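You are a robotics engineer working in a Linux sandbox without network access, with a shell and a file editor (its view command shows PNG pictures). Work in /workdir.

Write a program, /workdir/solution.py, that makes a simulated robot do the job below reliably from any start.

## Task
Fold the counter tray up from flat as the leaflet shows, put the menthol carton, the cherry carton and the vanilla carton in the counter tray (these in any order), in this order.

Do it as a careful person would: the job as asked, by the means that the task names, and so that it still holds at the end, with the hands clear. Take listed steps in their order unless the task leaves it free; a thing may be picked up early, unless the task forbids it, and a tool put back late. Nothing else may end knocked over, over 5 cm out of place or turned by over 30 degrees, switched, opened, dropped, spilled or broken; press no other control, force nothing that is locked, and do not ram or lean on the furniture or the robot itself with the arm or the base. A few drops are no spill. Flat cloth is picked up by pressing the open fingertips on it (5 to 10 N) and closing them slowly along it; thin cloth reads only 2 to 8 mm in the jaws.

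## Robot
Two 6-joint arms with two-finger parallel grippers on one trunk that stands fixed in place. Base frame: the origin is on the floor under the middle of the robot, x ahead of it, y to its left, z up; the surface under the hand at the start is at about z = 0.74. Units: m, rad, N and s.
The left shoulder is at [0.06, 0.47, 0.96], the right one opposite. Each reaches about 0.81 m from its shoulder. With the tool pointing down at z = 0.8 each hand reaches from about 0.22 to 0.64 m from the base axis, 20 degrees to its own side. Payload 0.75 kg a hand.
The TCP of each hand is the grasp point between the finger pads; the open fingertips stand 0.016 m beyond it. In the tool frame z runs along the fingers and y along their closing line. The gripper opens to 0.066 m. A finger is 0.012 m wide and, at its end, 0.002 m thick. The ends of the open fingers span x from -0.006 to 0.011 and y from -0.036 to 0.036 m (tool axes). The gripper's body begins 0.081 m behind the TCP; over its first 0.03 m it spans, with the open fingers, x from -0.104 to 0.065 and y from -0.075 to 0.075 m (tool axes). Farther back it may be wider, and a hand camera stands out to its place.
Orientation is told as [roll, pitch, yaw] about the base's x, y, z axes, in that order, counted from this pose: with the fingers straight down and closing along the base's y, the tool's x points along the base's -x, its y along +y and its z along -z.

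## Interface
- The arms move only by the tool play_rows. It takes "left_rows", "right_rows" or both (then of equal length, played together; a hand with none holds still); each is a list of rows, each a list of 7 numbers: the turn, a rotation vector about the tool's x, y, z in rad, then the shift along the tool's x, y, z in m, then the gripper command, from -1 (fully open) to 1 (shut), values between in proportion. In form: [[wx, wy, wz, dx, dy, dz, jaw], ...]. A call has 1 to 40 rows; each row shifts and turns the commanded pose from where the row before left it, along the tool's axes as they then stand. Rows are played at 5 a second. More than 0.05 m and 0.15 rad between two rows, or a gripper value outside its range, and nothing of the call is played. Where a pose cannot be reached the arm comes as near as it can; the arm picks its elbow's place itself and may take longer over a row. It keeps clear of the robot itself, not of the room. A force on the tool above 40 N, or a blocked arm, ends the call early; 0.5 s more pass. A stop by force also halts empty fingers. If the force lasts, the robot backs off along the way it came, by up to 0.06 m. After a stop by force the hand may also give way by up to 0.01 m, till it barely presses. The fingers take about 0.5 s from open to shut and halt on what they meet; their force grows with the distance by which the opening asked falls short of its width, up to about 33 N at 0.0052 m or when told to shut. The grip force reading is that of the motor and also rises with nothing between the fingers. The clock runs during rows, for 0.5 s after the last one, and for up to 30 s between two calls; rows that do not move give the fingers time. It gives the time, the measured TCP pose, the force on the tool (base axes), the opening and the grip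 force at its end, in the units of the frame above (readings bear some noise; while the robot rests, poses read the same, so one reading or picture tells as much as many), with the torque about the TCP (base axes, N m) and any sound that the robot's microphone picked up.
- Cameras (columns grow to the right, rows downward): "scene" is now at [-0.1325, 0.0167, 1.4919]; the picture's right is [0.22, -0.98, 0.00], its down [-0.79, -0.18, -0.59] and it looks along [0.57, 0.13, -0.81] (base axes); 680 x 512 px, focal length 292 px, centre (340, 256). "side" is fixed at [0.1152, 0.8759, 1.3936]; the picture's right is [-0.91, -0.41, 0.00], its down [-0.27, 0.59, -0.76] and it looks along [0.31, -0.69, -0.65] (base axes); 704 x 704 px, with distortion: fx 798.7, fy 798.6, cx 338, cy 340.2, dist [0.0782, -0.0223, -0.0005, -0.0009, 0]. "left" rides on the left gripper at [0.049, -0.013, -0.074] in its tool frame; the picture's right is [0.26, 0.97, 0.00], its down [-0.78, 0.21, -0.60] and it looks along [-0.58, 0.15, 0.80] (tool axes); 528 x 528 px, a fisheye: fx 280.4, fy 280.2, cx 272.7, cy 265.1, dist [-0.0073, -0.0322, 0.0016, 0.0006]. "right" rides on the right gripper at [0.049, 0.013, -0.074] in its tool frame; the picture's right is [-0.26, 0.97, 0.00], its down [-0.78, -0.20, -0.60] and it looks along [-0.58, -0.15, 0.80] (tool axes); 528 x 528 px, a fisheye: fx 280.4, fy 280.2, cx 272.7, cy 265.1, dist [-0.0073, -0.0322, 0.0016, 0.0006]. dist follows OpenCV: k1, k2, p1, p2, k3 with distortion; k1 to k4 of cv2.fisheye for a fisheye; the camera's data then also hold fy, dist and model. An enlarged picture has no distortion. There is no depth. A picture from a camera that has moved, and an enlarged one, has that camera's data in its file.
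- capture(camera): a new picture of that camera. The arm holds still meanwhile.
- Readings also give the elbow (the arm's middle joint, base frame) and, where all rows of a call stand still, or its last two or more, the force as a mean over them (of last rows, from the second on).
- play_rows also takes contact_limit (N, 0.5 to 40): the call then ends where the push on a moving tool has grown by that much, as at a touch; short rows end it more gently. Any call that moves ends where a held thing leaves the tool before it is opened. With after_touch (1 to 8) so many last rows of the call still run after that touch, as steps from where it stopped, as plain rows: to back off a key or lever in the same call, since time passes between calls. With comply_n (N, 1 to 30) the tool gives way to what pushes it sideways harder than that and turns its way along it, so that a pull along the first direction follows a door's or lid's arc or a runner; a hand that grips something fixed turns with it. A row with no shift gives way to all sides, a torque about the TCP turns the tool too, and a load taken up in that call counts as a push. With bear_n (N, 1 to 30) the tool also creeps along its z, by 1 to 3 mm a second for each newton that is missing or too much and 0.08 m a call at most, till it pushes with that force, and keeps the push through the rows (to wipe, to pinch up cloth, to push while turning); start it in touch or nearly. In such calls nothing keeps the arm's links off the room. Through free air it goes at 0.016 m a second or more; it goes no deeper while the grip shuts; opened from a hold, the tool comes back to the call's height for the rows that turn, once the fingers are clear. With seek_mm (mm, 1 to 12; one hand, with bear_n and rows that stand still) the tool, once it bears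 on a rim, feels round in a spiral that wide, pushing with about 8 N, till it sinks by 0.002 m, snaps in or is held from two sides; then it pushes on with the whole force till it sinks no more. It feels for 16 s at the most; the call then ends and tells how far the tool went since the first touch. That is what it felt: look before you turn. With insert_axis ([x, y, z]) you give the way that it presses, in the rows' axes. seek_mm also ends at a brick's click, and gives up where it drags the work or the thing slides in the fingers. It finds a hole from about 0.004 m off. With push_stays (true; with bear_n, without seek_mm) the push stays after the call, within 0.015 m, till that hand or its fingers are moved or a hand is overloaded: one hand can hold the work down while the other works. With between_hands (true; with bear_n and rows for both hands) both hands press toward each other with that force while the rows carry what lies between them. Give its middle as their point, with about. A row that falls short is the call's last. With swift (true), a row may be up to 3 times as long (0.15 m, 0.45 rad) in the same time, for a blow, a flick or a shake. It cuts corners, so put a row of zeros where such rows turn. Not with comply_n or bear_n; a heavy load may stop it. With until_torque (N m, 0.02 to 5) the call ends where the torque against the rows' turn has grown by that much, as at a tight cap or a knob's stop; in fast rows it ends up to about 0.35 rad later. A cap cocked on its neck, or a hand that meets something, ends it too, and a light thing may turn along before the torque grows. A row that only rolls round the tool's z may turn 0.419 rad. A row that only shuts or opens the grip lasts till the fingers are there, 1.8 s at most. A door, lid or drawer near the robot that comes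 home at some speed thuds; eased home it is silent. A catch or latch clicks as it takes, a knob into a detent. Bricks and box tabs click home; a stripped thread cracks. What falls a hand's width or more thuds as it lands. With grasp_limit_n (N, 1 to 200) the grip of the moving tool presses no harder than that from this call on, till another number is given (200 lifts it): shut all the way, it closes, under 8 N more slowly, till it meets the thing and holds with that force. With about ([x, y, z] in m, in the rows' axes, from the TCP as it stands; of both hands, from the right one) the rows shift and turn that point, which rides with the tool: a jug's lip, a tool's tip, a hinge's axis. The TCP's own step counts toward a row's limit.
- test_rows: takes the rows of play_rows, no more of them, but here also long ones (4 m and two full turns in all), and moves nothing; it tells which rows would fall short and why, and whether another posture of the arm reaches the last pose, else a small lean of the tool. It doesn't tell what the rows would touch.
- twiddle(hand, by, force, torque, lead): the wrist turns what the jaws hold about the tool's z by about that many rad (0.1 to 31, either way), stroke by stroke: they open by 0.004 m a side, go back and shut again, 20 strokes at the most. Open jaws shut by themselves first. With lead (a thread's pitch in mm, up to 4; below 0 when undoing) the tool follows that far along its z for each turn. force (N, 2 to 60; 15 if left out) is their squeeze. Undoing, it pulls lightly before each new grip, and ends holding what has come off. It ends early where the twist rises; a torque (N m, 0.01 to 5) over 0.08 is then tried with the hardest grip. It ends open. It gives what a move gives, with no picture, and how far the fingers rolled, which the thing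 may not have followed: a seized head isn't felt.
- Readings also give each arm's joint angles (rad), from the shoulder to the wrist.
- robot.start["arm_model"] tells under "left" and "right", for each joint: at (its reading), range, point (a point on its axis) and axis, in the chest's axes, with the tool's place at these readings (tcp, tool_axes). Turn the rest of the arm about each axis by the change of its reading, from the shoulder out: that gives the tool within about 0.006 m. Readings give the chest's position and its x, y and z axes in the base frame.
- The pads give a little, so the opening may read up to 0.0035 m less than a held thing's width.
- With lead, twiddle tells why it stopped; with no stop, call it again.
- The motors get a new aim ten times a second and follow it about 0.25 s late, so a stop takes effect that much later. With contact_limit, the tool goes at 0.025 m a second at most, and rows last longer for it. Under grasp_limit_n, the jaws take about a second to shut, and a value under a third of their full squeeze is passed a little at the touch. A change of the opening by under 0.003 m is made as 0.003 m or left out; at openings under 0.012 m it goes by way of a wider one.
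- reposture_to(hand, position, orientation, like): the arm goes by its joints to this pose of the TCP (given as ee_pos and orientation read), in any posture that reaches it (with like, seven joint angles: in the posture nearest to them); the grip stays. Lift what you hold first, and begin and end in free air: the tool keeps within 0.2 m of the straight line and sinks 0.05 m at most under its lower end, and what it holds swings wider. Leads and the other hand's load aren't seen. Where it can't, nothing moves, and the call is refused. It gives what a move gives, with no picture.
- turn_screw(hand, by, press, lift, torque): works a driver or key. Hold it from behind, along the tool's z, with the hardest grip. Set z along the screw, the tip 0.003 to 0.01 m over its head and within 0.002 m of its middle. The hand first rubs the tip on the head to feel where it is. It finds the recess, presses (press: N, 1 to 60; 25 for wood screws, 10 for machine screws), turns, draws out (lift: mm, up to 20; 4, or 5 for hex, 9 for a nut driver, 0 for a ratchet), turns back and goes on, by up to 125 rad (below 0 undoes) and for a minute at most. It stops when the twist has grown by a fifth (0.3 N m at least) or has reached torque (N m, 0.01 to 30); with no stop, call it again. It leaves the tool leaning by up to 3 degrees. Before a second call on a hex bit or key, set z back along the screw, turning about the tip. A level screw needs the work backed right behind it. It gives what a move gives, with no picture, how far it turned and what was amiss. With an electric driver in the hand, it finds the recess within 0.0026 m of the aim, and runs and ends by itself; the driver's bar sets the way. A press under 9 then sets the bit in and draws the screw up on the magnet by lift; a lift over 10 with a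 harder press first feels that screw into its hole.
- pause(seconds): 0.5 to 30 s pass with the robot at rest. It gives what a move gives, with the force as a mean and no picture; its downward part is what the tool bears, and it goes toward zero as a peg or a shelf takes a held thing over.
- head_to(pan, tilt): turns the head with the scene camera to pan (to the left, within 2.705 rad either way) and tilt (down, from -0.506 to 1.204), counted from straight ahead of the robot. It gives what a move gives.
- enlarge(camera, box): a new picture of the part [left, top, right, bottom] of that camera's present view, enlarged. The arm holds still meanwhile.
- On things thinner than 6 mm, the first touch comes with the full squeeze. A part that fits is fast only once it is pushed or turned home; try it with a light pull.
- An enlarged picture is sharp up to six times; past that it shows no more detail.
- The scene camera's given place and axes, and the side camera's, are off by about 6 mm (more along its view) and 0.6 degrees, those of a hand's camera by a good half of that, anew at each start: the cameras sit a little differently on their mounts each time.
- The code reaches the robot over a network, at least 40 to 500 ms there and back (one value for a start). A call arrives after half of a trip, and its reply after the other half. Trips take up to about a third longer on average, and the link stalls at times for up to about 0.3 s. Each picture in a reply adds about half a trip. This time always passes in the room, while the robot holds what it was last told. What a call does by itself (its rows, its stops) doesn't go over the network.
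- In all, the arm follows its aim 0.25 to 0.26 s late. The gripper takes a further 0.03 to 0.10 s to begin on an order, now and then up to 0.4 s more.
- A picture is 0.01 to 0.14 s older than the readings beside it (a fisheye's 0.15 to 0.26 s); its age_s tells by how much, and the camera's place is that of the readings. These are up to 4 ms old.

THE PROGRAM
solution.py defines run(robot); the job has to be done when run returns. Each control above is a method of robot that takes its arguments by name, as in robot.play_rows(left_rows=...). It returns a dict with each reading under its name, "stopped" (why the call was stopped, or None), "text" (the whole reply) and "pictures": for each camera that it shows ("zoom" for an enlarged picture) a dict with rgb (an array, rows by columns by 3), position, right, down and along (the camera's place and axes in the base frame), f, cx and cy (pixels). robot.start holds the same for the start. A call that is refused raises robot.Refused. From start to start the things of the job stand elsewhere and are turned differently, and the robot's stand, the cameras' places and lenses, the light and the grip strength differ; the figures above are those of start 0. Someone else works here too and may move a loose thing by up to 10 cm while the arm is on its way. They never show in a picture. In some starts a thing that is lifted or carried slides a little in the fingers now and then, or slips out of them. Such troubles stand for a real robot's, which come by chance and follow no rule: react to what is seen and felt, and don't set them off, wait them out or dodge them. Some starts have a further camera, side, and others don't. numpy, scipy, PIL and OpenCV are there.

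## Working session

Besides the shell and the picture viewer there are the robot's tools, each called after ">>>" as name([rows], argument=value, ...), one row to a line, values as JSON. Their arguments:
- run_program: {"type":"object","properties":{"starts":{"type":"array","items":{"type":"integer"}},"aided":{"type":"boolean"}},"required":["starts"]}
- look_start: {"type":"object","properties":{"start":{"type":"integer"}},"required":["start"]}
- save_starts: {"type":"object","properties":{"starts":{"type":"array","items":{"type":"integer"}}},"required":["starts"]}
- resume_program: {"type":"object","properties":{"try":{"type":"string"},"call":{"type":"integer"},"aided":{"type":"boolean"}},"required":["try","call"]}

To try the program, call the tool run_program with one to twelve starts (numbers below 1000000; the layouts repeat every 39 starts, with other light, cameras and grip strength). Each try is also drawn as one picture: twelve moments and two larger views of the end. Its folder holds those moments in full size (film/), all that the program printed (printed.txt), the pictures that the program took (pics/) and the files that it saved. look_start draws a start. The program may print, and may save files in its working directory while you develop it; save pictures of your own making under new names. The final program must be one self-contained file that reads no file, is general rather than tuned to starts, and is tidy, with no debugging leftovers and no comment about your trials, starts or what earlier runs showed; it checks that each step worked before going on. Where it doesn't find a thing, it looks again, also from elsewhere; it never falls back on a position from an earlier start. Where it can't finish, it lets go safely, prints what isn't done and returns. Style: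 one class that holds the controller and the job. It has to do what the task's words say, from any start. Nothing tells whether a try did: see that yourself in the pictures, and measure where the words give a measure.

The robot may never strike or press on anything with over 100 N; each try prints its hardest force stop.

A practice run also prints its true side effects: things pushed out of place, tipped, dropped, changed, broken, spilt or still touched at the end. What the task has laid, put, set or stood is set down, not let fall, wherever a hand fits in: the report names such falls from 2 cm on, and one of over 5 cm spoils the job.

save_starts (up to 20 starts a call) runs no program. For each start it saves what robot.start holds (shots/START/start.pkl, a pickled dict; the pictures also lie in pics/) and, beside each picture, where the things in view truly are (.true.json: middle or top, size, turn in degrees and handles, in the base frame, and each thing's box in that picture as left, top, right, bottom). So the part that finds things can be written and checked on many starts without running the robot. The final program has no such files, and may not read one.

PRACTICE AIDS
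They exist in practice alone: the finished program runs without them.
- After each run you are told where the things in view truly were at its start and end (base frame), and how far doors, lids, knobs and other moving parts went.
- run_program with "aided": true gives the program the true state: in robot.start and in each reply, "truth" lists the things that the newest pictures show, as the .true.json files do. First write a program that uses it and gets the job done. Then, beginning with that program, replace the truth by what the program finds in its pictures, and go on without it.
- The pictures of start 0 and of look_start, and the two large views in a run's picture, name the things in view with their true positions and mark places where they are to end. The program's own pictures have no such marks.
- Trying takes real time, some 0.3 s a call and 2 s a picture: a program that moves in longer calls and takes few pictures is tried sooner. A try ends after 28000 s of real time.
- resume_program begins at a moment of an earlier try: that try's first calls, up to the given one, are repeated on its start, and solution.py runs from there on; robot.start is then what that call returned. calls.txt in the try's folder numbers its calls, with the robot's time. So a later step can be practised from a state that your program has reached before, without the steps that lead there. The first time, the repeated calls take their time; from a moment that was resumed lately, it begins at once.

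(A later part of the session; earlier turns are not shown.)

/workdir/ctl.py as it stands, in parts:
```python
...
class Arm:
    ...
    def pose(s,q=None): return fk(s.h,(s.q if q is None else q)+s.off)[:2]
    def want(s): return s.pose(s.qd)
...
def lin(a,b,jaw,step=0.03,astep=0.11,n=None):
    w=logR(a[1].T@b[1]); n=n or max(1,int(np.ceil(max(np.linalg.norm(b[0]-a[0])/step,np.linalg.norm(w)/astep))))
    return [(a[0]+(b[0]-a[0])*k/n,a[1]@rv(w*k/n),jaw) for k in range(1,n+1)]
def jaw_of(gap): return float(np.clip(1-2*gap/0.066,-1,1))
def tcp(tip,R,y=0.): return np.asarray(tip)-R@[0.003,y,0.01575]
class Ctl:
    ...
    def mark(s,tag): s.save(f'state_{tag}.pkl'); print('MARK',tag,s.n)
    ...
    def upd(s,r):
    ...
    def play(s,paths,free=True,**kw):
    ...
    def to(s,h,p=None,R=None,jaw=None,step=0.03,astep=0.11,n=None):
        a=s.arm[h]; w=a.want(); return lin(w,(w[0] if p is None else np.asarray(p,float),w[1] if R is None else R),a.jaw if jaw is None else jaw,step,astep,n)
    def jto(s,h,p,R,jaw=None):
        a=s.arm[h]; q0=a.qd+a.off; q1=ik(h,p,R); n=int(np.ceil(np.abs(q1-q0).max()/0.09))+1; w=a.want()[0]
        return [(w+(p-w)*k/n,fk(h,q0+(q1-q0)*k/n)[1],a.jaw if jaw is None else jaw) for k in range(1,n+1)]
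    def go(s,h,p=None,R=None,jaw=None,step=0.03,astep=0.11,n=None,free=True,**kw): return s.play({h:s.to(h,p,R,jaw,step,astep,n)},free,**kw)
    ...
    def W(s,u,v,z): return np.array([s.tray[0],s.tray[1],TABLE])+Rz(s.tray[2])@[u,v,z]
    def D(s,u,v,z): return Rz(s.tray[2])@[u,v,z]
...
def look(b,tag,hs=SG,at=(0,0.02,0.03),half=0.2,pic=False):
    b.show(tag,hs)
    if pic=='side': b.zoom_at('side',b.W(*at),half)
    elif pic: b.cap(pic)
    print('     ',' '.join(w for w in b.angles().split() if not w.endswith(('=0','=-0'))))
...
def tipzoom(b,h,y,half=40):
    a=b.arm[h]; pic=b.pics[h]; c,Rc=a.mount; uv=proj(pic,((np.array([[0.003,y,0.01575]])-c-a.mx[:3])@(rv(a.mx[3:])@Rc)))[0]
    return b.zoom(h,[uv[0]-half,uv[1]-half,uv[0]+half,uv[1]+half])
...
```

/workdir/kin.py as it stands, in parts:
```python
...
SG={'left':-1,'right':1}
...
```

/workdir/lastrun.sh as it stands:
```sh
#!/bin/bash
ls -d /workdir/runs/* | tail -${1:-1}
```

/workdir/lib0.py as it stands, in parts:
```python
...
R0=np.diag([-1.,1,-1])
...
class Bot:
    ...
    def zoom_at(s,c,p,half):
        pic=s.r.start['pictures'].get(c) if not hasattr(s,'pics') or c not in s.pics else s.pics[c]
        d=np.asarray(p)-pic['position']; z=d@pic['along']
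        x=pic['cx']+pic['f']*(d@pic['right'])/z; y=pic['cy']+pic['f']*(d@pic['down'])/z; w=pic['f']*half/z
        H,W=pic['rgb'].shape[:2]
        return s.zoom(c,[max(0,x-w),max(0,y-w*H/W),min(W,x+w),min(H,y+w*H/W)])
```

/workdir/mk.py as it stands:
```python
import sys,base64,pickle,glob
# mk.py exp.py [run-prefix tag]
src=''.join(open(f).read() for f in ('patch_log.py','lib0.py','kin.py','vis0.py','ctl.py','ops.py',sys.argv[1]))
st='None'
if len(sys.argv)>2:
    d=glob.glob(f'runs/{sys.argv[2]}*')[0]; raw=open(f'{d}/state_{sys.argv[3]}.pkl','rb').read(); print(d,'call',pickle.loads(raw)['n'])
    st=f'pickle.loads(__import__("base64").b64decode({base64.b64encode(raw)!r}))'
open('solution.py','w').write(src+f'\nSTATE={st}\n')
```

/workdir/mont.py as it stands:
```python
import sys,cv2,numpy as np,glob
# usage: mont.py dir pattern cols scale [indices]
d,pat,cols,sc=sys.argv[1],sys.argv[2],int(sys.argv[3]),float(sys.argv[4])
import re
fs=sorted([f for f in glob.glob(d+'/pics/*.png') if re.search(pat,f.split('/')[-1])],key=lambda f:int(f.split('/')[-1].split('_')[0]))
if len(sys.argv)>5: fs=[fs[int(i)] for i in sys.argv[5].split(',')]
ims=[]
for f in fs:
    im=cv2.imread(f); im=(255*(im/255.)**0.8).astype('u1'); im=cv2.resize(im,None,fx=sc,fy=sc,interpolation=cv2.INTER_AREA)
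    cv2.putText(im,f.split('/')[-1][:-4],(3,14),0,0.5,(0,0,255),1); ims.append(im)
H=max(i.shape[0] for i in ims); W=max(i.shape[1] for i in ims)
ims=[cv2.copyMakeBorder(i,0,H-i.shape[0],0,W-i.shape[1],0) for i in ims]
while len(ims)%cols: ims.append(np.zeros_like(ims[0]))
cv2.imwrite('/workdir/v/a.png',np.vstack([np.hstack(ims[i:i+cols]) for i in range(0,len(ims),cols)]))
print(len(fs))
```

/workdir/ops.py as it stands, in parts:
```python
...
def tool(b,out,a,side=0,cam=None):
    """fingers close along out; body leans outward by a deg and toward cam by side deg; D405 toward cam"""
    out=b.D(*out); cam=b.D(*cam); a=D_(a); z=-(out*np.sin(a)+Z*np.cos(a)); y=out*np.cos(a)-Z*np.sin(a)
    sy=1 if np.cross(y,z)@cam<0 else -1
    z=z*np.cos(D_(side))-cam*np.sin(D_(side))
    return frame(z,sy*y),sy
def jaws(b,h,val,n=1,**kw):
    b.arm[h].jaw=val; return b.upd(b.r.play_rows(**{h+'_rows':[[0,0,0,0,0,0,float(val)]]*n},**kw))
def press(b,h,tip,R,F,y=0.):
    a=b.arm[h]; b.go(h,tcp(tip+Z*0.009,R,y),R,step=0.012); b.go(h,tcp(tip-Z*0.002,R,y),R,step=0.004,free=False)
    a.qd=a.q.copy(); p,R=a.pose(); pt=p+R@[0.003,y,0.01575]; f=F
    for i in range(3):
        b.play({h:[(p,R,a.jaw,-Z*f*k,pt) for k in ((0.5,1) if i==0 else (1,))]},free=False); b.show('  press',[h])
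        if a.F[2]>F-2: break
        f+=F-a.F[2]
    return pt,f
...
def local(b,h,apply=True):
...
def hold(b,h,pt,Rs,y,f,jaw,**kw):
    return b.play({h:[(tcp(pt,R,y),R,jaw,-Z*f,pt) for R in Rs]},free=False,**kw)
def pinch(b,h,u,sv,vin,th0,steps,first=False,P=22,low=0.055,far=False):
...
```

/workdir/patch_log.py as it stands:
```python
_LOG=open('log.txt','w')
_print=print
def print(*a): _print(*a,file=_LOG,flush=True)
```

```bash
cd /workdir; cut -c1-200 $(./lastrun.sh)/log.txt
```

```text
TRIAL -2 10 22
local right 210 0.05 d [-0.2 -2.1 -0.7] w [-0.25  0.05  0.09] sd [0.1 0.1 0.2 1.1 0.6 0.4]
  press t=29.4 | r tip=[-84.6  83.4   3.3] e=[ 0.1  0.  -0.1] a=0.1 F=[ 1.5  1.4 15.6] g=65.9 0.1
  press t=30.3 | r tip=[-84.6  83.3   3.3] e=[ 0.2  0.  -0.1] a=0.1 F=[ 3.7  6.5 26.3] g=65.9 0.0
closed t=36.1 | r tip=[-84.9  83.    3.3] e=[ 0.5 -0.3 -0.1] a=0.1 F=[ 3.9  3.4 23.1] g=63.7 9.1
      [0.383, 0.014, 0.741] yaw 88.0 tilt 0
tilt 4 t=37.4 | r tip=[-84.8  83.1   7.2] e=[-0.2 -0.   0.1] a=0.4 F=[-4.3 -6.4 18.5] g=63.5 8.2
      [0.383, 0.014, 0.741] yaw 88.0 tilt 0 bw=8
tilt 8 t=39.2 | r tip=[-84.9  82.5   9.1] e=[ 0.1 -0.1 -0.3] a=0.2 F=[-5.7 -6.7 17.3] g=63.2 9.7
      [0.383, 0.014, 0.741] yaw 88.0 tilt 0 bw=12
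tilt 12 t=40.9 | r tip=[-86.3  77.3   9.6] e=[ 4.7 -1.6 -2.2] a=0.3 F=[ 4.2 -0.6 19.7] g=44.8 0.9
      [0.379, 0.013, 0.741] yaw 88.0 tilt 0
up t=43.2 | r tip=[-85.1  73.7  59.8] e=[0.5 1.1 0.6] a=0.6 F=[ 5.3  9.9 -2.6] g=65.9 0.0
      [0.381, 0.013, 0.741] yaw 89.0 tilt 0
TRIAL -2.6 10 22
local right 209 0.06 d [ 1.9  0.8 -1.6] w [-0.3   0.   -0.12] sd [0.1 0.1 0.2 1.1 0.6 0.4]
  press t=48.2 | r tip=[-87.9  84.9   2.6] e=[ 0.1 -0.1  0. ] a=0.1 F=[ 2.8  0.8 16.9] g=65.9 0.0
  press t=49.0 | r tip=[-87.9  84.9   2.6] e=[ 0.1 -0.1  0. ] a=0.1 F=[ 4.6  5.8 24. ] g=65.9 0.0
closed t=54.9 | r tip=[-87.7  86.4   2.7] e=[-1.4  0.1  0. ] a=0.1 F=[ 3.6  3.7 23.9] g=62.4 8.9
      [0.378, 0.014, 0.742] yaw 89.0 tilt 0
tilt 4 t=56.1 | r tip=[-88.2  86.3   6.1] e=[ 0.  -0.4 -0.5] a=0.1 F=[-4.4 -6.7 17.3] g=62.1 8.4
      [0.378, 0.014, 0.741] yaw 89.0 tilt 0 bw=8
tilt 8 t=57.4 | r tip=[-88.7  85.9   8.1] e=[ 0.  -1.  -0.7] a=0.2 F=[-3.8 -6.  16.8] g=61.8 9.0
      [0.378, 0.014, 0.741] yaw 89.0 tilt 0 bw=12
tilt 12 t=59.1 | r tip=[-89.7  80.8   8.4] e=[ 4.5 -1.9 -2.7] a=0.3 F=[ 4.8  1.5 12.6] g=42.9 0.7
      [0.374, 0.013, 0.741] yaw 88.0 tilt 0
up t=61.6 | r tip=[-88.7  77.9  58.9] e=[-0.2  0.9  0.9] a=0.5 F=[ 7.1 10.1 -2.6] g=65.6 0.1
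      [0.373, 0.012, 0.741] yaw 88.0 tilt 0
TRIAL -2 13 26
local right 207 0.06 d [ 8.6  0.9 -1.3] w [-0.29 -0.01  0.22] sd [0.1 0.2 0.2 1.1 0.6 0.4]
  press t=66.6 | r tip=[-87.8  85.3   3.2] e=[-0.  -0.1 -0.1] a=0.2 F=[ 3.6  3.9 20.6] g=65.6 0.0
  press t=67.5 | r tip=[-87.8  85.2   3. ] e=[ 0.1 -0.1 -0.3] a=0.3 F=[ 5.   6.8 28.9] g=65.6 0.2
closed t=73.3 | r tip=[-88.1  84.1   2.9] e=[ 1.1 -0.4 -0.4] a=0.5 F=[ 1.2 -1.6 24.4] g=62.4 11.4
      [0.372, 0.012, 0.741] yaw 88.0 tilt 0
tilt 4 t=75.1 | r tip=[-88.5  84.    6.1] e=[-0.1 -0.4 -0.6] a=0.4 F=[-4.8 -8.  20.6] g=62.1 11.8
      [0.372, 0.012, 0.741] yaw 88.0 tilt 0 bw=8
tilt 8 t=76.4 | r tip=[-88.6  83.8   8.4] e=[-0.2 -0.4 -0.6] a=0.4 F=[-6.2 -8.1 20.5] g=61.8 10.9
      [0.372, 0.012, 0.741] yaw 88.0 tilt 0 bw=12
tilt 12 t=77.6 | r tip=[-88.8  83.3  10.4] e=[-0.3 -0.6 -0.8] a=0.5 F=[-6.5 -8.1 22.2] g=61.6 11.1
      [0.372, 0.012, 0.741] yaw 88.0 tilt 0 bw=17
tilt 17 t=78.9 | r tip=[-89.7  78.8  10.8] e=[ 3.4 -1.6 -3.1] a=0.3 F=[-1.6 -5.2 17.4] g=45.4 0.0
      [0.369, 0.012, 0.741] yaw 88.0 tilt 0 bw=2
up t=81.2 | r tip=[-88.9  74.4  60.5] e=[-0.2  0.7  0.3] a=0.2 F=[ 6.9  9.7 -2.6] g=65.6 0.1
      [0.371, 0.012, 0.741] yaw 88.0 tilt 0 bw=2
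MARK p1 50
```

```bash
cd /workdir; cat > e26.py <<'E'
def job(b):
    b.play({'left':b.jto('left',np.array([0.45,0.45,0.95]),R0)})
    for i,(th0,N,P) in enumerate(((-2.3,11,23),(-2.3,11,23),(-2,13,26))):
        print('TRIAL',th0,N,P)
        if pinch(b,'right',-0.088,1,0.052,th0,[(3,N),(8,16),(15,21),(24,26),(33,30),(42,30)],True,P,far=i==0): break
    b.mark('p1')
E
python3 mk.py e26.py 017 cal
```

```text
runs/017_start33 call 14
```

>>> resume_program(try="017_start33", call=14, aided=true)

```text
start 33: the program ran to its end; ended at 81 s after 35 calls; force stops 0; side effects: none; picture: runs/037_start33/film.png
truly, at the start (base frame, m): counter tray middle [0.383, 0.014, 0.741], turned 88.0 degrees; menthol carton middle [0.546, 0.413, 0.762], turned -117.0 degrees; counter tray inside top [0.379, 0.014, 0.743], turned 88.0 degrees; cherry carton middle [0.604, -0.29, 0.762], turned 134.0 degrees; vanilla carton middle [0.396, -0.309, 0.762], turned -142.0 degrees; counter tray right wall top middle [0.388, 0.186, 0.741], turned to 0.0 degrees (shut 90.0, open 0.0); counter tray right outer wall middle [0.387, 0.156, 0.741], turned to 0.0 degrees (shut 90.0, open 0.0); counter tray right inner wall middle [0.389, 0.216, 0.741], turned to 0.0 degrees (shut 90.0, open 0.0); counter tray right back ear middle [0.3, 0.156, 0.741], turned to 0.0 degrees (shut 90.0, open 0.0); counter tray right front ear middle [0.474, 0.151, 0.741], turned to 0.0 degrees (shut 90.0, open 0.0); counter tray back wall middle [0.295, 0.016, 0.741], turned to 0.0 degrees (shut 90.0, open 0.0); counter tray front wall middle [0.472, 0.012, 0.741], turned to 0.0 degrees (shut 90.0, open 0.0); counter tray left inner wall middle [0.378, -0.188, 0.741], turned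 to 0.0 degrees (shut 90.0, open 0.0); counter tray left wall top middle [0.379, -0.158, 0.741], turned to 0.0 degrees (shut 90.0, open 0.0); counter tray left outer wall middle [0.38, -0.129, 0.741], turned to 0.0 degrees (shut 90.0, open 0.0); counter tray left back ear middle [0.293, -0.123, 0.741], turned to 0.0 degrees (shut 90.0, open 0.0)
truly, at the end (base frame, m): counter tray middle [0.379, 0.016, 0.741], turned 92.0 degrees; menthol carton middle [0.546, 0.413, 0.762], turned -117.0 degrees; counter tray inside top [0.375, 0.016, 0.743], turned 92.0 degrees; cherry carton middle [0.604, -0.29, 0.762], turned 134.0 degrees; vanilla carton middle [0.396, -0.309, 0.762], turned -142.0 degrees; counter tray left back ear middle [0.297, -0.126, 0.742], turned to 0.1 degrees (shut 90.0, open 0.0); counter tray back wall middle [0.291, 0.013, 0.742], turned to 0.1 degrees (shut 90.0, open 0.0); counter tray left outer wall middle [0.384, -0.127, 0.742], turned to 0.0 degrees (shut 90.0, open 0.0); counter tray left wall top middle [0.385, -0.157, 0.742], turned to 0.0 degrees (shut 90.0, open 0.0); counter tray left inner wall middle [0.385, -0.186, 0.742], turned to 0.0 degrees (shut 90.0, open 0.0); counter tray left front ear middle [0.47, -0.121, 0.742], turned to 0.1 degrees (shut 90.0, open 0.0); counter tray front wall middle [0.467, 0.019, 0.742], turned to 0.0 degrees (shut 90.0, open 0.0); counter tray right back ear middle [0.288, 0.153, 0.742], turned to 0.5 degrees (shut 90.0, open 0.0); counter tray right outer wall middle [0.375, 0.158, 0.742], turned to 0.3 degrees (shut 90.0, open 0.0); counter tray right wall top middle [0.374, 0.188, 0.742], turned to -0.1 degrees (shut 90.0, open 0.0); counter tray right front ear middle [0.461, 0.158, 0.742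], turned to 0.4 degrees (shut 90.0, open 0.0)
truly, parts that move: counter tray right wall top turns from 90 (shut) to 0 (open) degrees: 0 at the start, -0.1 to 0 on the way, -0.1 at the end; counter tray right outer wall turns from 90 (shut) to 0 (open) degrees: 0 at the start, 0 to 0.3 on the way, 0.3 at the end; counter tray right inner wall turns from 90 (shut) to 0 (open) degrees: 0 at the start, 0 to 0 on the way, 0 at the end; counter tray right back ear turns from 90 (shut) to 0 (open) degrees: 0 at the start, 0 to 0.5 on the way, 0.5 at the end; counter tray right front ear turns from 90 (shut) to 0 (open) degrees: 0 at the start, 0 to 0.4 on the way, 0.4 at the end; counter tray back wall turns from 90 (shut) to 0 (open) degrees: 0 at the start, 0 to 12.3 on the way, 0.1 at the end; counter tray front wall turns from 90 (shut) to 0 (open) degrees: 0 at the start, 0 to 0 on the way, 0 at the end; counter tray left inner wall turns from 90 (shut) to 0 (open) degrees: 0 at the start, 0 to 0 on the way, 0 at the end
```

```bash
cd /workdir; cut -c1-200 $(./lastrun.sh)/log.txt
```

```text
TRIAL -2.3 11 23
local right 212 0.06 d [-0.3 -2.1 -0.9] w [-0.12  0.    0.06] sd [0.1 0.1 0.2 1.1 0.6 0.4]
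  press t=29.5 | r tip=[-86.5  84.    3.4] e=[ 0.3  0.3 -0.1] a=0.1 F=[ 4.7  6.1 18.2] g=65.9 0.1
  press t=30.3 | r tip=[-86.4  83.8   3.4] e=[ 0.4  0.3 -0.1] a=0.2 F=[ 5.3  7.9 24. ] g=65.9 0.1
closed t=36.2 | r tip=[-86.8  83.9   3.4] e=[ 0.3  0.  -0.1] a=0.2 F=[-0.4 -0.1 21.7] g=62.4 9.6
      [0.383, 0.015, 0.741] yaw 89.0 tilt 0
tilt 3 t=37.9 | r tip=[-87.   83.8   6.3] e=[ 0.1 -0.3 -0.4] a=0.2 F=[-4.8 -6.7 18.2] g=62.1 11.6
      [0.382, 0.015, 0.741] yaw 89.0 tilt 0 bw=7
tilt 8 t=39.2 | r tip=[-87.4  83.8   8.6] e=[-0.4 -0.7 -0.9] a=0.4 F=[-5.7 -6.2 17.3] g=61.6 13.3
      [0.382, 0.015, 0.741] yaw 89.0 tilt 0 bw=12
tilt 15 t=41.1 | r tip=[-92.6  81.7   4.6] e=[ 0.8 -5.7 -8.9] a=1.1 F=[-1.1 -2.6  6.9] g=0.0 4.6
      [0.365, 0.01, 0.742] yaw 87.0 tilt 0
up t=43.8 | r tip=[-91.   77.7  54.7] e=[-0.1  1.3  0.7] a=0.2 F=[ 6.9  9.7 -2.6] g=65.9 0.1
      [0.38, 0.015, 0.741] yaw 89.0 tilt 0
TRIAL -2.3 11 23
local right 211 0.06 d [ 2.3  0.9 -1.8] w [-0.22 -0.06 -1.01] sd [0.1 0.1 0.2 1.1 0.6 0.4]
  press t=48.7 | r tip=[-87.3  84.5   2.4] e=[-0.  -0.1  0. ] a=0.1 F=[ 5.5  7.  20.3] g=65.9 0.1
  press t=49.6 | r tip=[-87.3  84.5   2.4] e=[-0.  -0.1  0. ] a=0.1 F=[ 4.2  4.  22.6] g=65.9 0.0
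closed t=55.4 | r tip=[-87.2  85.5   2.3] e=[-1.   0.  -0.1] a=0.2 F=[ 1.8  2.9 21.7] g=62.4 11.4
      [0.377, 0.015, 0.742] yaw 89.0 tilt 0
tilt 3 t=56.7 | r tip=[-87.6  85.4   5.4] e=[-0.  -0.4 -0.2] a=0.3 F=[-5.  -6.4 15.9] g=62.4 10.9
      [0.377, 0.015, 0.741] yaw 90.0 tilt 0 bw=6
tilt 8 t=58.4 | r tip=[-87.7  86.9   7.8] e=[-1.7 -0.5 -0.7] a=0.4 F=[-5.2 -5.  18.4] g=58.6 13.2
      [0.377, 0.015, 0.741] yaw 90.0 tilt 0 bw=12
tilt 15 t=59.8 | r tip=[-90.5  81.5   5.9] e=[ 1.  -3.3 -6.1] a=0.4 F=[-3.1 -5.1 10.5] g=17.5 0.6
      [0.371, 0.012, 0.742] yaw 89.0 tilt 0
up t=62.3 | r tip=[-89.5  78.3  55.5] e=[-0.8  0.9  0.2] a=0.2 F=[ 5.6  9.2 -3.6] g=65.6 0.0
      [0.38, 0.015, 0.741] yaw 91.0 tilt 0
TRIAL -2 13 26
local right 210 0.07 d [-1.9  1.6 -1.8] w [-0.26 -0.02 -1.1 ] sd [0.1 0.1 0.2 1.1 0.6 0.4]
  press t=67.2 | r tip=[-87.9  84.3   2.3] e=[ 0.2 -0.1 -0.2] a=0.2 F=[ 2.2  6.  21.6] g=65.3 0.0
  press t=68.0 | r tip=[-88.   84.3   2.3] e=[ 0.2 -0.2 -0.2] a=0.3 F=[ 3.9  6.  29.7] g=65.3 0.0
closed t=73.9 | r tip=[-88.3  84.    2.4] e=[ 0.5 -0.4 -0.1] a=0.4 F=[ 1.2  2.8 24.9] g=62.4 11.3
      [0.379, 0.015, 0.742] yaw 91.0 tilt 0
tilt 3 t=75.6 | r tip=[-88.6  83.7   5.1] e=[ 0.2 -0.4 -0.5] a=0.4 F=[-3.8 -5.9 18.5] g=62.1 12.0
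      [0.379, 0.015, 0.741] yaw 91.0 tilt 0 bw=7
tilt 8 t=76.9 | r tip=[-88.7  83.5   7.7] e=[-0.1 -0.6 -0.8] a=0.5 F=[-6.  -7.4 19.7] g=61.8 13.5
      [0.379, 0.015, 0.741] yaw 91.0 tilt 0 bw=12
tilt 15 t=78.2 | r tip=[-91.6  79.1   6.9] e=[ 3.4 -3.2 -5.5] a=0.5 F=[-0.6 -4.5 15.6] g=23.2 0.0
      [0.371, 0.013, 0.742] yaw 90.0 tilt 0
up t=80.6 | r tip=[-91.1  75.   56.8] e=[0.2 0.3 0.5] a=0.4 F=[ 7.  10.2 -3.3] g=65.6 0.0
      [0.379, 0.016, 0.741] yaw 92.0 tilt 0
MARK p1 49
```

```bash
cd /workdir; for d in runs/0{18,19,20,21,22,23,24,25}_start33; do echo == $d; grep -o "grasp_limit_n=[0-9]*" $d/solution.py | tr '\n' ' '; echo; grep -E "^(closed|arc|up)|bw=" $d/log.txt | sed -E 's/\[0\.[0-9]+, .*(bw=[-0-9]+).*/\1/' | cut -c1-130 | head -18; done; tail -12 runs/037_start33/calls.txt | cut -c1-200
```

```text
== runs/018_start33
grasp_limit_n=9 
closed t=34.2 | r tip=[-69.8  83.7   4.3] e=[ 1.2 -0.5  0. ] a=0.2 F=[ 1.9  3.9 18.1] g=62.1 7.6
== runs/019_start33
grasp_limit_n=9 
closed t=34.4 | r tip=[-70.9  83.4   4.3] e=[ 0.7 -0.5 -0.2] a=0.3 F=[-0.2 -0.3 16.4] g=62.4 7.6
      bw=0
arc -8 t=36.1 | r tip=[-71.4  82.8   9.9] e=[ 0.2 -0.4 -0.2] a=0.3 F=[-5.9 -7.1 14.4] g=61.8 7.0
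      bw=12
arc -18 t=37.8 | r tip=[-72.8  78.5  12.7] e=[ 3.2 -2.  -2.6] a=0.6 F=[-3.1 -6.2 10.6] g=46.4 0.0
      bw=0
arc -26 t=40.2 | r tip=[-76.4  80.9   8.7] e=[ -0.7  -5.3 -10.8] a=0.7 F=[-4.4 -6.5  3.5] g=10.5 0.0
      bw=0
up t=42.0 | r tip=[-70.6  78.5  79.2] e=[ 1.8  0.2 -0.2] a=0.5 F=[-1.4 -1.  -4. ] g=65.9 0.0
      bw=0
      bw=0
      bw=0
      bw=0
      bw=0
      bw=0
      bw=0
      bw=0
      bw=0
== runs/020_start33
grasp_limit_n=14 
closed t=34.8 | r tip=[-69.9  84.3   4.2] e=[ 2.  -0.3 -0.1] a=0.6 F=[ 6.3  7.2 29. ] g=59.7 13.6
      bw=0
arc -8 t=36.5 | r tip=[-70.2  83.7   9.7] e=[ 0.2 -0.5 -0.1] a=0.4 F=[-6.5 -7.6 23.2] g=59.1 13.0
      bw=12
arc -14 t=38.7 | r tip=[-70.1  82.9  12.6] e=[ 0.4 -0.3 -0.2] a=0.5 F=[-7.  -9.4 23.6] g=58.6 13.5
      bw=19
arc -20 t=40.6 | r tip=[-70.4  82.7  15.8] e=[-0.2 -0.6 -0.1] a=0.3 F=[-10.7 -10.8  25.1] g=56.7 11.3
      bw=25
arc -26 t=42.3 | r tip=[-70.1  84.8  17.3] e=[-3.5 -0.2 -1.4] a=0.5 F=[-11.2  -9.8  23.4] g=49.1 13.9
      bw=28
arc -32 t=44.0 | r tip=[-70.1  83.2  19.7] e=[-3.4 -0.2 -1.8] a=0.5 F=[-12.6 -12.7  25.4] g=49.1 13.5
      bw=34
arc -38 t=45.8 | r tip=[-69.9  81.   22. ] e=[-3.1  0.1 -2. ] a=0.6 F=[-13.5 -11.8  24.7] g=49.1 13.5
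      bw=40
up t=46.9 | r tip=[-68.9  83.2  24.4] e=[0. 0. 0.] a=0.0 F=[ 6.6  6.7 -2.6] g=57.5 0.1
      bw=15
== runs/021_start33
grasp_limit_n=200 
up t=48.8 | l tip=[ 437.9 -104.1  192.8] e=[ 0.8  1.6 -1.5] a=0.0 F=[ 4.1 -0.5  0.8] g=65.9 0.0 | r tip=[-68.7  83.4 103.6] e=[1.6
      bw=15
      bw=16
      bw=16
      bw=16
      bw=16
      bw=16
      bw=16
      bw=16
      bw=16
      bw=16
      bw=16
      bw=16
      bw=16
      bw=16
== runs/022_start33
grasp_limit_n=12 
      bw=-0
closed t=36.0 | l tip=[-30.9 -40.8   4.7] e=[ 0.2  1.5 -0.9] a=0.4 F=[ 7.8 -7.7 22. ] g=0.0 18.5 | r tip=[-39.7 105.2   4.7] e=[-9
      bw=-0
      bw=4
      bw=0
      bw=0
      bw=0
      bw=0
      bw=0
      bw=0
== runs/023_start33
grasp_limit_n= grasp_limit_n=200 
closed t=27.4 | r tip=[-69.3  85.2   4.6] e=[0. 0. 0.] a=0.0 F=[-0.8 -2.3 -1.2] g=65.9 0.0
      bw=0
arc -10 t=29.7 | r tip=[-70.   86.1  10.7] e=[-1.3 -0.4 -1.2] a=0.1 F=[ -6.8 -10.1  15.2] g=57.0 11.0
      bw=0
arc -20 t=32.1 | r tip=[-74.5  85.8   5.6] e=[ -2.5  -4.6 -11.9] a=1.0 F=[-7.5 -8.2  2.7] g=0.0 2.2
      bw=0
up t=34.0 | r tip=[-66.7  80.9  86.8] e=[2.3 2.4 9.5] a=1.7 F=[-0.4 -1.6 -4.9] g=65.6 0.0
      bw=0
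      bw=0
      bw=0
      bw=0
      bw=0
      bw=0
      bw=0
      bw=0
      bw=0
      bw=0
      bw=0
== runs/024_start33

== runs/025_start33

up 0 t=32.1 | l tip=[-39.2 -49.9   5.8] e=[ 4.1  3.  -0.6] a=0.8 F=[ 7.4 -5.1 12.4] g=0.0 18.4 | r tip=[-43.2  81.3   8.8] e=[ 5.1
up 1 t=33.2 | l tip=[-39.2 -49.9   5.8] e=[ 4.1  3.  -0.6] a=0.8 F=[ 7.7 -4.4 13.1] g=0.0 19.0 | r tip=[-43.6  81.2   8.8] e=[ 5.2
up 2 t=34.3 | l tip=[-39.2 -50.    5.8] e=[ 4.2  3.  -0.6] a=0.8 F=[ 7.1 -5.  13.9] g=0.0 18.1 | r tip=[-43.8  81.2   8.4] e=[ 5.3
up 3 t=35.4 | l tip=[-39.1 -50.    5.8] e=[ 4.2  3.1 -0.6] a=0.8 F=[ 6.  -4.4 13.3] g=0.0 18.4 | r tip=[-44.3  81.1   8.4] e=[ 5.3
up 4 t=36.5 | l tip=[-39.1 -50.1   5.8] e=[ 4.3  3.1 -0.6] a=0.8 F=[ 5.2 -4.2 12.3] g=0.0 19.4 | r tip=[-44.7  81.1   8.7] e=[ 5.3
up 5 t=37.6 | l tip=[-39.1 -50.1   5.8] e=[ 4.3  3.1 -0.6] a=0.8 F=[ 6.2 -3.5 13.4] g=0.0 18.6 | r tip=[-45.5  80.9   8.5] e=[ 5.5
up 6 t=38.7 | l tip=[-39.  -50.1   5.8] e=[ 4.3  3.2 -0.6] a=0.8 F=[ 5.4 -3.4 12.7] g=0.0 19.0 | r tip=[-45.7  80.9   8.6] e=[ 5.6
up 7 t=39.8 | l tip=[-39.  -50.2   5.8] e=[ 4.4  3.2 -0.6] a=0.8 F=[ 6.6 -3.6 14. ] g=0.0 19.2 | r tip=[-46.4  81.1   8.7] e=[ 5.4
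38 62.3 s play_rows
39 63.5 s play_rows
40 63.7 s capture
41 64.9 s play_rows
42 66.1 s play_rows
43 67.2 s play_rows
44 68.0 s play_rows
45 73.9 s play_rows
46 75.6 s play_rows
47 76.9 s play_rows
48 78.2 s play_rows
49 80.6 s play_rows
```

```bash
cd /workdir; cat > e27.py <<'E'
def trial(b,h,u,sv,th0,P,N,prog,far=False):
    print('TRIAL',sv,th0,P,N,prog)
    a=b.arm[h]; out=(0,sv,0); T=lambda th:tool(b,out,-th,0,(SG[h],0,0))[0]; sy=tool(b,out,0,0,(SG[h],0,0))[1]; yi=-sy*0.033
    tip=lambda z:b.W(u,sv*0.051,0.003+z)
    if far: b.play({h:b.jto(h,tcp(tip(0.06),T(th0),yi),T(th0),-1)})
    b.go(h,tcp(tip(0.025),T(th0),yi),T(th0),-1,step=0.012); local(b,h)
    pt,f=press(b,h,tip(0),T(th0),P,yi)
    jaws(b,h,1,2,grasp_limit_n=N); look(b,'closed',[h]); tipzoom(b,h,sy*a.gap/2,30)
    yi=-sy*(a.gap/2+0.002); p,R=a.pose(); pt=p+R@[0.003,yi,0.01575]; t0=th0; ok=True
    for th in prog:
        if th=='pause': b.upd(b.r.pause(seconds=3))
        elif th=='still': jaws(b,h,1,2)
        else: hold(b,h,pt,[T(x) for x in np.linspace(t0,th,int((th-t0)/2.5)+2)[1:]],yi,f,1); t0=th
        look(b,f'{th}',[h])
        if a.gap<0.045: ok=False; break
        tipzoom(b,h,sy*a.gap/2,30)
    p,R=a.pose(); a.qd=a.q.copy(); j=jaw_of(min(a.gap+0.004,0.066))
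    b.play({h:[(p+Z*0.006,R,j),(p+Z*0.012,R,j),(p+Z*0.012,R,-1),(p+Z*0.012,R,-1)]+lin((p+Z*0.012,R),(p+Z*0.05,T(0)),-1,astep=0.08)},grasp_limit_n=200,free=False); look(b,'up',[h])
    return ok
def job(b):
    b.play({'left':b.jto('left',np.array([0.45,0.45,0.95]),R0)})
    trial(b,'right',-0.088,1,-2.3,24,13,[6,'pause','still','pause',8,'pause','still'],True)
    trial(b,'right',-0.088,1,-2.3,24,13,[30])
E
python3 mk.py e27.py 017 cal
```

```text
runs/017_start33 call 14
```

>>> resume_program(try="017_start33", call=14, aided=true)

```text
start 33: the program ran to its end; ended at 74 s after 35 calls; force stops 0; side effects: none; picture: runs/038_start33/film.png
truly, at the start (base frame, m): counter tray middle [0.383, 0.014, 0.741], turned 88.0 degrees; menthol carton middle [0.546, 0.413, 0.762], turned -117.0 degrees; counter tray inside top [0.379, 0.014, 0.743], turned 88.0 degrees; cherry carton middle [0.604, -0.29, 0.762], turned 134.0 degrees; vanilla carton middle [0.396, -0.309, 0.762], turned -142.0 degrees; counter tray right wall top middle [0.388, 0.186, 0.741], turned to 0.0 degrees (shut 90.0, open 0.0); counter tray right outer wall middle [0.387, 0.156, 0.741], turned to 0.0 degrees (shut 90.0, open 0.0); counter tray right inner wall middle [0.389, 0.216, 0.741], turned to 0.0 degrees (shut 90.0, open 0.0); counter tray right back ear middle [0.3, 0.156, 0.741], turned to 0.0 degrees (shut 90.0, open 0.0); counter tray right front ear middle [0.474, 0.151, 0.741], turned to 0.0 degrees (shut 90.0, open 0.0); counter tray back wall middle [0.295, 0.016, 0.741], turned to 0.0 degrees (shut 90.0, open 0.0); counter tray front wall middle [0.472, 0.012, 0.741], turned to 0.0 degrees (shut 90.0, open 0.0); counter tray left inner wall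 middle [0.378, -0.188, 0.741], turned to 0.0 degrees (shut 90.0, open 0.0); counter tray left wall top middle [0.379, -0.158, 0.741], turned to 0.0 degrees (shut 90.0, open 0.0); counter tray left outer wall middle [0.38, -0.129, 0.741], turned to 0.0 degrees (shut 90.0, open 0.0); counter tray left back ear middle [0.293, -0.123, 0.741], turned to 0.0 degrees (shut 90.0, open 0.0)
truly, at the end (base frame, m): counter tray middle [0.374, 0.011, 0.741], turned 88.0 degrees; menthol carton middle [0.546, 0.413, 0.762], turned -117.0 degrees; counter tray inside top [0.37, 0.011, 0.743], turned 88.0 degrees; cherry carton middle [0.604, -0.29, 0.762], turned 134.0 degrees; vanilla carton middle [0.396, -0.309, 0.762], turned -142.0 degrees; counter tray left back ear middle [0.283, -0.126, 0.742], turned to 0.1 degrees (shut 90.0, open 0.0); counter tray left outer wall middle [0.37, -0.132, 0.742], turned to 0.0 degrees (shut 90.0, open 0.0); counter tray back wall middle [0.286, 0.013, 0.742], turned to 0.2 degrees (shut 90.0, open 0.0); counter tray left wall top middle [0.369, -0.161, 0.742], turned to 0.0 degrees (shut 90.0, open 0.0); counter tray left inner wall middle [0.368, -0.191, 0.742], turned to 0.0 degrees (shut 90.0, open 0.0); counter tray left front ear middle [0.457, -0.131, 0.742], turned to 0.0 degrees (shut 90.0, open 0.0); counter tray front wall middle [0.462, 0.008, 0.742], turned to 0.0 degrees (shut 90.0, open 0.0); counter tray right back ear middle [0.291, 0.153, 0.742], turned to 0.2 degrees (shut 90.0, open 0.0); counter tray right outer wall middle [0.378, 0.153, 0.742], turned to 0.1 degrees (shut 90.0, open 0.0); counter tray right wall top middle [0.379, 0.183, 0.742], turned to -0.0 degrees (shut 90.0, open 0.0); counter tray right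 front ear middle [0.465, 0.148, 0.742], turned to 0.3 degrees (shut 90.0, open 0.0)
truly, parts that move: counter tray right wall top turns from 90 (shut) to 0 (open) degrees: 0 at the start, 0 to 0 on the way, -0 at the end; counter tray right outer wall turns from 90 (shut) to 0 (open) degrees: 0 at the start, 0 to 0.1 on the way, 0.1 at the end; counter tray right inner wall turns from 90 (shut) to 0 (open) degrees: 0 at the start, 0 to 0 on the way, 0 at the end; counter tray right back ear turns from 90 (shut) to 0 (open) degrees: 0 at the start, 0 to 0.2 on the way, 0.2 at the end; counter tray right front ear turns from 90 (shut) to 0 (open) degrees: 0 at the start, 0 to 0.3 on the way, 0.3 at the end; counter tray back wall turns from 90 (shut) to 0 (open) degrees: 0 at the start, 0 to 12.6 on the way, 0.2 at the end; counter tray front wall turns from 90 (shut) to 0 (open) degrees: 0 at the start, 0 to 0 on the way, 0 at the end; counter tray left inner wall turns from 90 (shut) to 0 (open) degrees: 0 at the start, 0 to 0 on the way, 0 at the end
```

```bash
cd /workdir; cut -c1-200 $(./lastrun.sh)/log.txt; python3 mont.py $(./lastrun.sh) zoom 4 0.5
```

```text
TRIAL 1 -2.3 24 13 [6, 'pause', 'still', 'pause', 8, 'pause', 'still']
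local right 210 0.06 d [-0.5 -2.1 -1. ] w [-0.25  0.02  0.06] sd [0.1 0.1 0.2 1.1 0.6 0.4]
  press t=29.5 | r tip=[-86.5  82.6   3.2] e=[ 0.5  0.4 -0.2] a=0.2 F=[ 3.1  7.4 18. ] g=65.9 0.0
  press t=30.3 | r tip=[-86.5  82.5   3.2] e=[ 0.6  0.4 -0.2] a=0.4 F=[ 4.9 10.1 24.9] g=65.9 0.0
closed t=36.2 | r tip=[-86.8  82.7   3.2] e=[ 0.4  0.1 -0.2] a=0.4 F=[ 4.5  7.6 22.4] g=64.0 11.2
      [0.384, 0.015, 0.741] yaw 88.0 tilt 0
6 t=38.3 | r tip=[-87.5  82.4   7.7] e=[ 0.1 -0.7 -0.6] a=0.3 F=[-4.5 -7.4 18.3] g=63.5 11.2
      [0.383, 0.015, 0.741] yaw 89.0 tilt 0 bw=10
pause t=42.2 | r tip=[-87.4  82.5   7.7] e=[ 0.1 -0.6 -0.6] a=0.3 F=[-4.7 -4.6 19.9] g=63.5 11.1
      [0.383, 0.015, 0.741] yaw 89.0 tilt 0 bw=10
still t=43.5 | r tip=[-87.4  82.5   7.7] e=[ 0.1 -0.6 -0.6] a=0.3 F=[-4.9 -6.  17.9] g=63.2 12.0
      [0.383, 0.015, 0.741] yaw 89.0 tilt 0 bw=10
pause t=47.4 | r tip=[-87.5  82.6   7.7] e=[-0.  -0.6 -0.6] a=0.4 F=[-3.8 -4.6 20.2] g=63.2 11.2
      [0.383, 0.015, 0.741] yaw 89.0 tilt 0 bw=10
8 t=48.5 | r tip=[-87.6  82.6   8.6] e=[-0.4 -0.7 -0.9] a=0.5 F=[-5.7 -6.3 18.5] g=63.2 11.3
      [0.383, 0.015, 0.741] yaw 89.0 tilt 0 bw=12
pause t=52.4 | r tip=[-87.5  82.6   8.7] e=[-0.3 -0.7 -0.8] a=0.3 F=[-5.2 -6.4 19.9] g=62.9 11.5
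      [0.383, 0.015, 0.741] yaw 89.0 tilt 0 bw=13
still t=53.7 | r tip=[-87.5  82.6   8.7] e=[-0.3 -0.7 -0.8] a=0.3 F=[-4.9 -4.7 19.2] g=62.9 11.8
      [0.383, 0.015, 0.741] yaw 89.0 tilt 0 bw=13
up t=55.9 | r tip=[-86.8  80.1  59. ] e=[0.4 0.6 0.4] a=0.2 F=[ 7.6  9.7 -2.3] g=65.9 0.0
      [0.383, 0.014, 0.742] yaw 89.0 tilt 0
TRIAL 1 -2.3 24 13 [30]
local right 211 0.06 d [ 0.1  0.8 -1.1] w [-0.11  0.05 -0.39] sd [0.1 0.1 0.2 1.1 0.6 0.4]
  press t=60.8 | r tip=[-89.1  83.    3.2] e=[ 0.1 -0.1 -0.1] a=0.1 F=[ 3.4  6.4 20.5] g=65.9 0.1
  press t=61.7 | r tip=[-89.1  82.9   3.3] e=[ 0.1 -0.1  0. ] a=0.1 F=[ 2.8  4.6 24.7] g=65.9 0.1
closed t=67.5 | r tip=[-89.2  83.1   3.2] e=[-0.1 -0.2 -0.1] a=0.2 F=[-0.8  2.2 22.1] g=63.5 11.2
      [0.383, 0.014, 0.741] yaw 89.0 tilt 0
30 t=71.1 | r tip=[-95.4  79.1   9.1] e=[ -0.5  -5.9 -12.6] a=1.1 F=[-6.6 -8.5  7. ] g=16.7 0.1
      [0.368, 0.009, 0.741] yaw 87.0 tilt 0
up t=74.3 | r tip=[-95.8  71.4  57.1] e=[-0.2 -0.7  0.2] a=0.0 F=[ 6.8  9.3 -3.4] g=65.9 0.1
      [0.374, 0.011, 0.741] yaw 88.0 tilt 0
9
```

View /workdir/v/a.png

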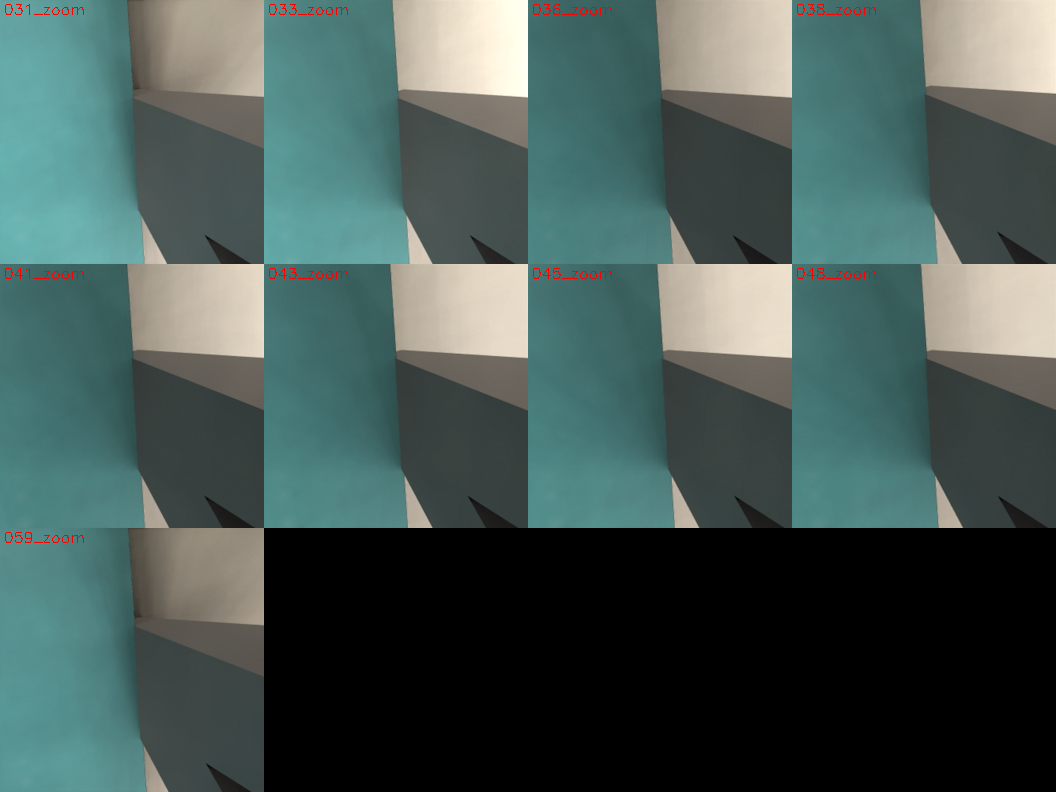

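```bash
cd /workdir
cat > e27.py <<'E'
def trial(b,h,u,sv,th0,P,N,N2,drag,far=False):
    print('TRIAL',sv,th0,P,N,N2,drag)
    a=b.arm[h]; out=(0,sv,0); T=lambda th:tool(b,out,-th,0,(SG[h],0,0))[0]; sy=tool(b,out,0,0,(SG[h],0,0))[1]; yi=-sy*0.033
    tip=lambda z:b.W(u,sv*0.0515,0.003+z)
    if far: b.play({h:b.to(h,a.want()[0]+Z*0.04)}); b.play({h:b.jto(h,tcp(tip(0.08),T(th0),yi),T(th0),-1)})
    b.go(h,tcp(tip(0.025),T(th0),yi),T(th0),-1,step=0.012); local(b,h)
    pt,f=press(b,h,tip(0),T(th0),P,yi)
    jaws(b,h,1,2,grasp_limit_n=N); look(b,'closed',[h])
    yi=-sy*(a.gap/2+0.002); p,R=a.pose(); pt=p+R@[0.003,yi,0.01575]; t0=th0; ok=True
    for th in (5,'N',15,28,42):
        if th=='N': jaws(b,h,1,8,grasp_limit_n=N2)
        else:
            path=[]
            for x in np.linspace(t0,th,int((th-t0)/2.5)+2)[1:]:
                if th<20: pt=pt-b.D(*out)*drag
                path.append((tcp(pt,T(x),yi),T(x),1,-Z*f,pt))
            b.play({h:path},free=False); t0=th
        look(b,f'{th}',[h])
        if a.gap<0.045: ok=False; break
        yi=-sy*(a.gap/2+0.002); p,R=a.pose(); z=pt[2]; pt=p+R@[0.003,yi,0.01575]; print('      z',round((pt[2]-z)*1e3,1))
    if ok:
        b.zoom_at('side',b.W(u,sv*0.06,0.03),0.15)
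        hold(b,h,pt,[T(x) for x in np.linspace(t0,14,7)[1:]],yi,f*0.6,1); look(b,'back',[h])
    p,R=a.pose(); a.qd=a.q.copy(); j=jaw_of(min(a.gap+0.006,0.066))
    b.play({h:[(p+Z*0.002,R,j),(p+Z*0.004,R,j),(p+Z*0.008,R,j),(p+Z*0.012,R,-1)]+lin((p+Z*0.012,R),(p+Z*0.05,T(0)),-1,astep=0.08)},grasp_limit_n=200,free=False); look(b,'up',[h])
    return ok
def job(b):
    b.play({'left':b.jto('left',np.array([0.45,0.45,0.95]),R0)})
    for i,(P,N2,drag) in enumerate(((25,18,0.001),(27,22,0.001),(27,26,0))):
        if trial(b,'right',-0.088,1,-2.3,P,11,N2,drag,i==0): break
    b.mark('p1')
    for i,(P,N2,drag) in enumerate(((22,22,0.0),(25,20,0.001))):
        if trial(b,'right',-0.088,-1,-2.3,P,11,N2,drag,i==0): break
    b.mark('p2')
E
python3 mk.py e27.py 017 cal
```

```text
runs/017_start33 call 14
```

>>> resume_program(try="017_start33", call=14, aided=true)

```text
start 33: the program ran to its end; ended at 120 s after 56 calls; force stops 0; side effects: none; picture: runs/039_start33/film.png
truly, at the start (base frame, m): counter tray middle [0.383, 0.014, 0.741], turned 88.0 degrees; menthol carton middle [0.546, 0.413, 0.762], turned -117.0 degrees; counter tray inside top [0.379, 0.014, 0.743], turned 88.0 degrees; cherry carton middle [0.604, -0.29, 0.762], turned 134.0 degrees; vanilla carton middle [0.396, -0.309, 0.762], turned -142.0 degrees; counter tray right wall top middle [0.388, 0.186, 0.741], turned to 0.0 degrees (shut 90.0, open 0.0); counter tray right outer wall middle [0.387, 0.156, 0.741], turned to 0.0 degrees (shut 90.0, open 0.0); counter tray right inner wall middle [0.389, 0.216, 0.741], turned to 0.0 degrees (shut 90.0, open 0.0); counter tray right back ear middle [0.3, 0.156, 0.741], turned to 0.0 degrees (shut 90.0, open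 0.0); counter tray right front ear middle [0.474, 0.151, 0.741], turned to 0.0 degrees (shut 90.0, open 0.0); counter tray back wall middle [0.295, 0.016, 0.741], turned to 0.0 degrees (shut 90.0, open 0.0); counter tray front wall middle [0.472, 0.012, 0.741], turned to 0.0 degrees (shut 90.0, open 0.0); counter tray left inner wall middle [0.378, -0.188, 0.741], turned to 0.0 degrees (shut 90.0, open 0.0); counter tray left wall top middle [0.379, -0.158, 0.741], turned to 0.0 degrees (shut 90.0, open 0.0); counter tray left outer wall middle [0.38, -0.129, 0.741], turned to 0.0 degrees (shut 90.0, open 0.0); counter tray left back ear middle [0.293, -0.123, 0.741], turned to 0.0 degrees (shut 90.0, open 0.0)
truly, at the end (base frame, m): counter tray middle [0.361, 0.001, 0.741], turned 88.0 degrees; menthol carton middle [0.546, 0.413, 0.762], turned -117.0 degrees; counter tray inside top [0.357, 0.001, 0.743], turned 88.0 degrees; cherry carton middle [0.604, -0.29, 0.762], turned 134.0 degrees; vanilla carton middle [0.396, -0.309, 0.762], turned -142.0 degrees; counter tray left front ear middle [0.444, -0.141, 0.742], turned to 0.1 degrees (shut 90.0, open 0.0); counter tray left outer wall middle [0.357, -0.142, 0.742], turned to 0.1 degrees (shut 90.0, open 0.0); counter tray front wall middle [0.449, -0.001, 0.742], turned to 0.2 degrees (shut 90.0, open 0.0); counter tray left wall top middle [0.357, -0.171, 0.742], turned to -0.0 degrees (shut 90.0, open 0.0); counter tray left inner wall middle [0.356, -0.201, 0.742], turned to -0.1 degrees (shut 90.0, open 0.0); counter tray left back ear middle [0.271, -0.136, 0.742], turned to 0.7 degrees (shut 90.0, open 0.0); counter tray back wall middle [0.273, 0.003, 0.742], turned to 0.2 degrees (shut 90.0,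 open 0.0); counter tray right front ear middle [0.451, 0.138, 0.742], turned to 0.4 degrees (shut 90.0, open 0.0); counter tray right outer wall middle [0.365, 0.143, 0.742], turned to 0.2 degrees (shut 90.0, open 0.0); counter tray right wall top middle [0.366, 0.173, 0.742], turned to -0.1 degrees (shut 90.0, open 0.0); counter tray right back ear middle [0.278, 0.143, 0.742], turned to 0.5 degrees (shut 90.0, open 0.0)
truly, parts that move: counter tray right wall top turns from 90 (shut) to 0 (open) degrees: 0 at the start, -0.1 to 0 on the way, -0.1 at the end; counter tray right outer wall turns from 90 (shut) to 0 (open) degrees: 0 at the start, 0 to 0.4 on the way, 0.2 at the end; counter tray right inner wall turns from 90 (shut) to 0 (open) degrees: 0 at the start, 0 to 0 on the way, 0 at the end; counter tray right back ear turns from 90 (shut) to 0 (open) degrees: 0 at the start, 0 to 0.6 on the way, 0.5 at the end; counter tray right front ear turns from 90 (shut) to 0 (open) degrees: 0 at the start, 0 to 0.4 on the way, 0.4 at the end; counter tray back wall turns from 90 (shut) to 0 (open) degrees: 0 at the start, 0 to 9.2 on the way, 0.2 at the end; counter tray front wall turns from 90 (shut) to 0 (open) degrees: 0 at the start, 0 to 9 on the way, 0.2 at the end; counter tray left inner wall turns from 90 (shut) to 0 (open) degrees: 0 at the start, -0.1 to 0 on the way, -0.1 at the end
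```

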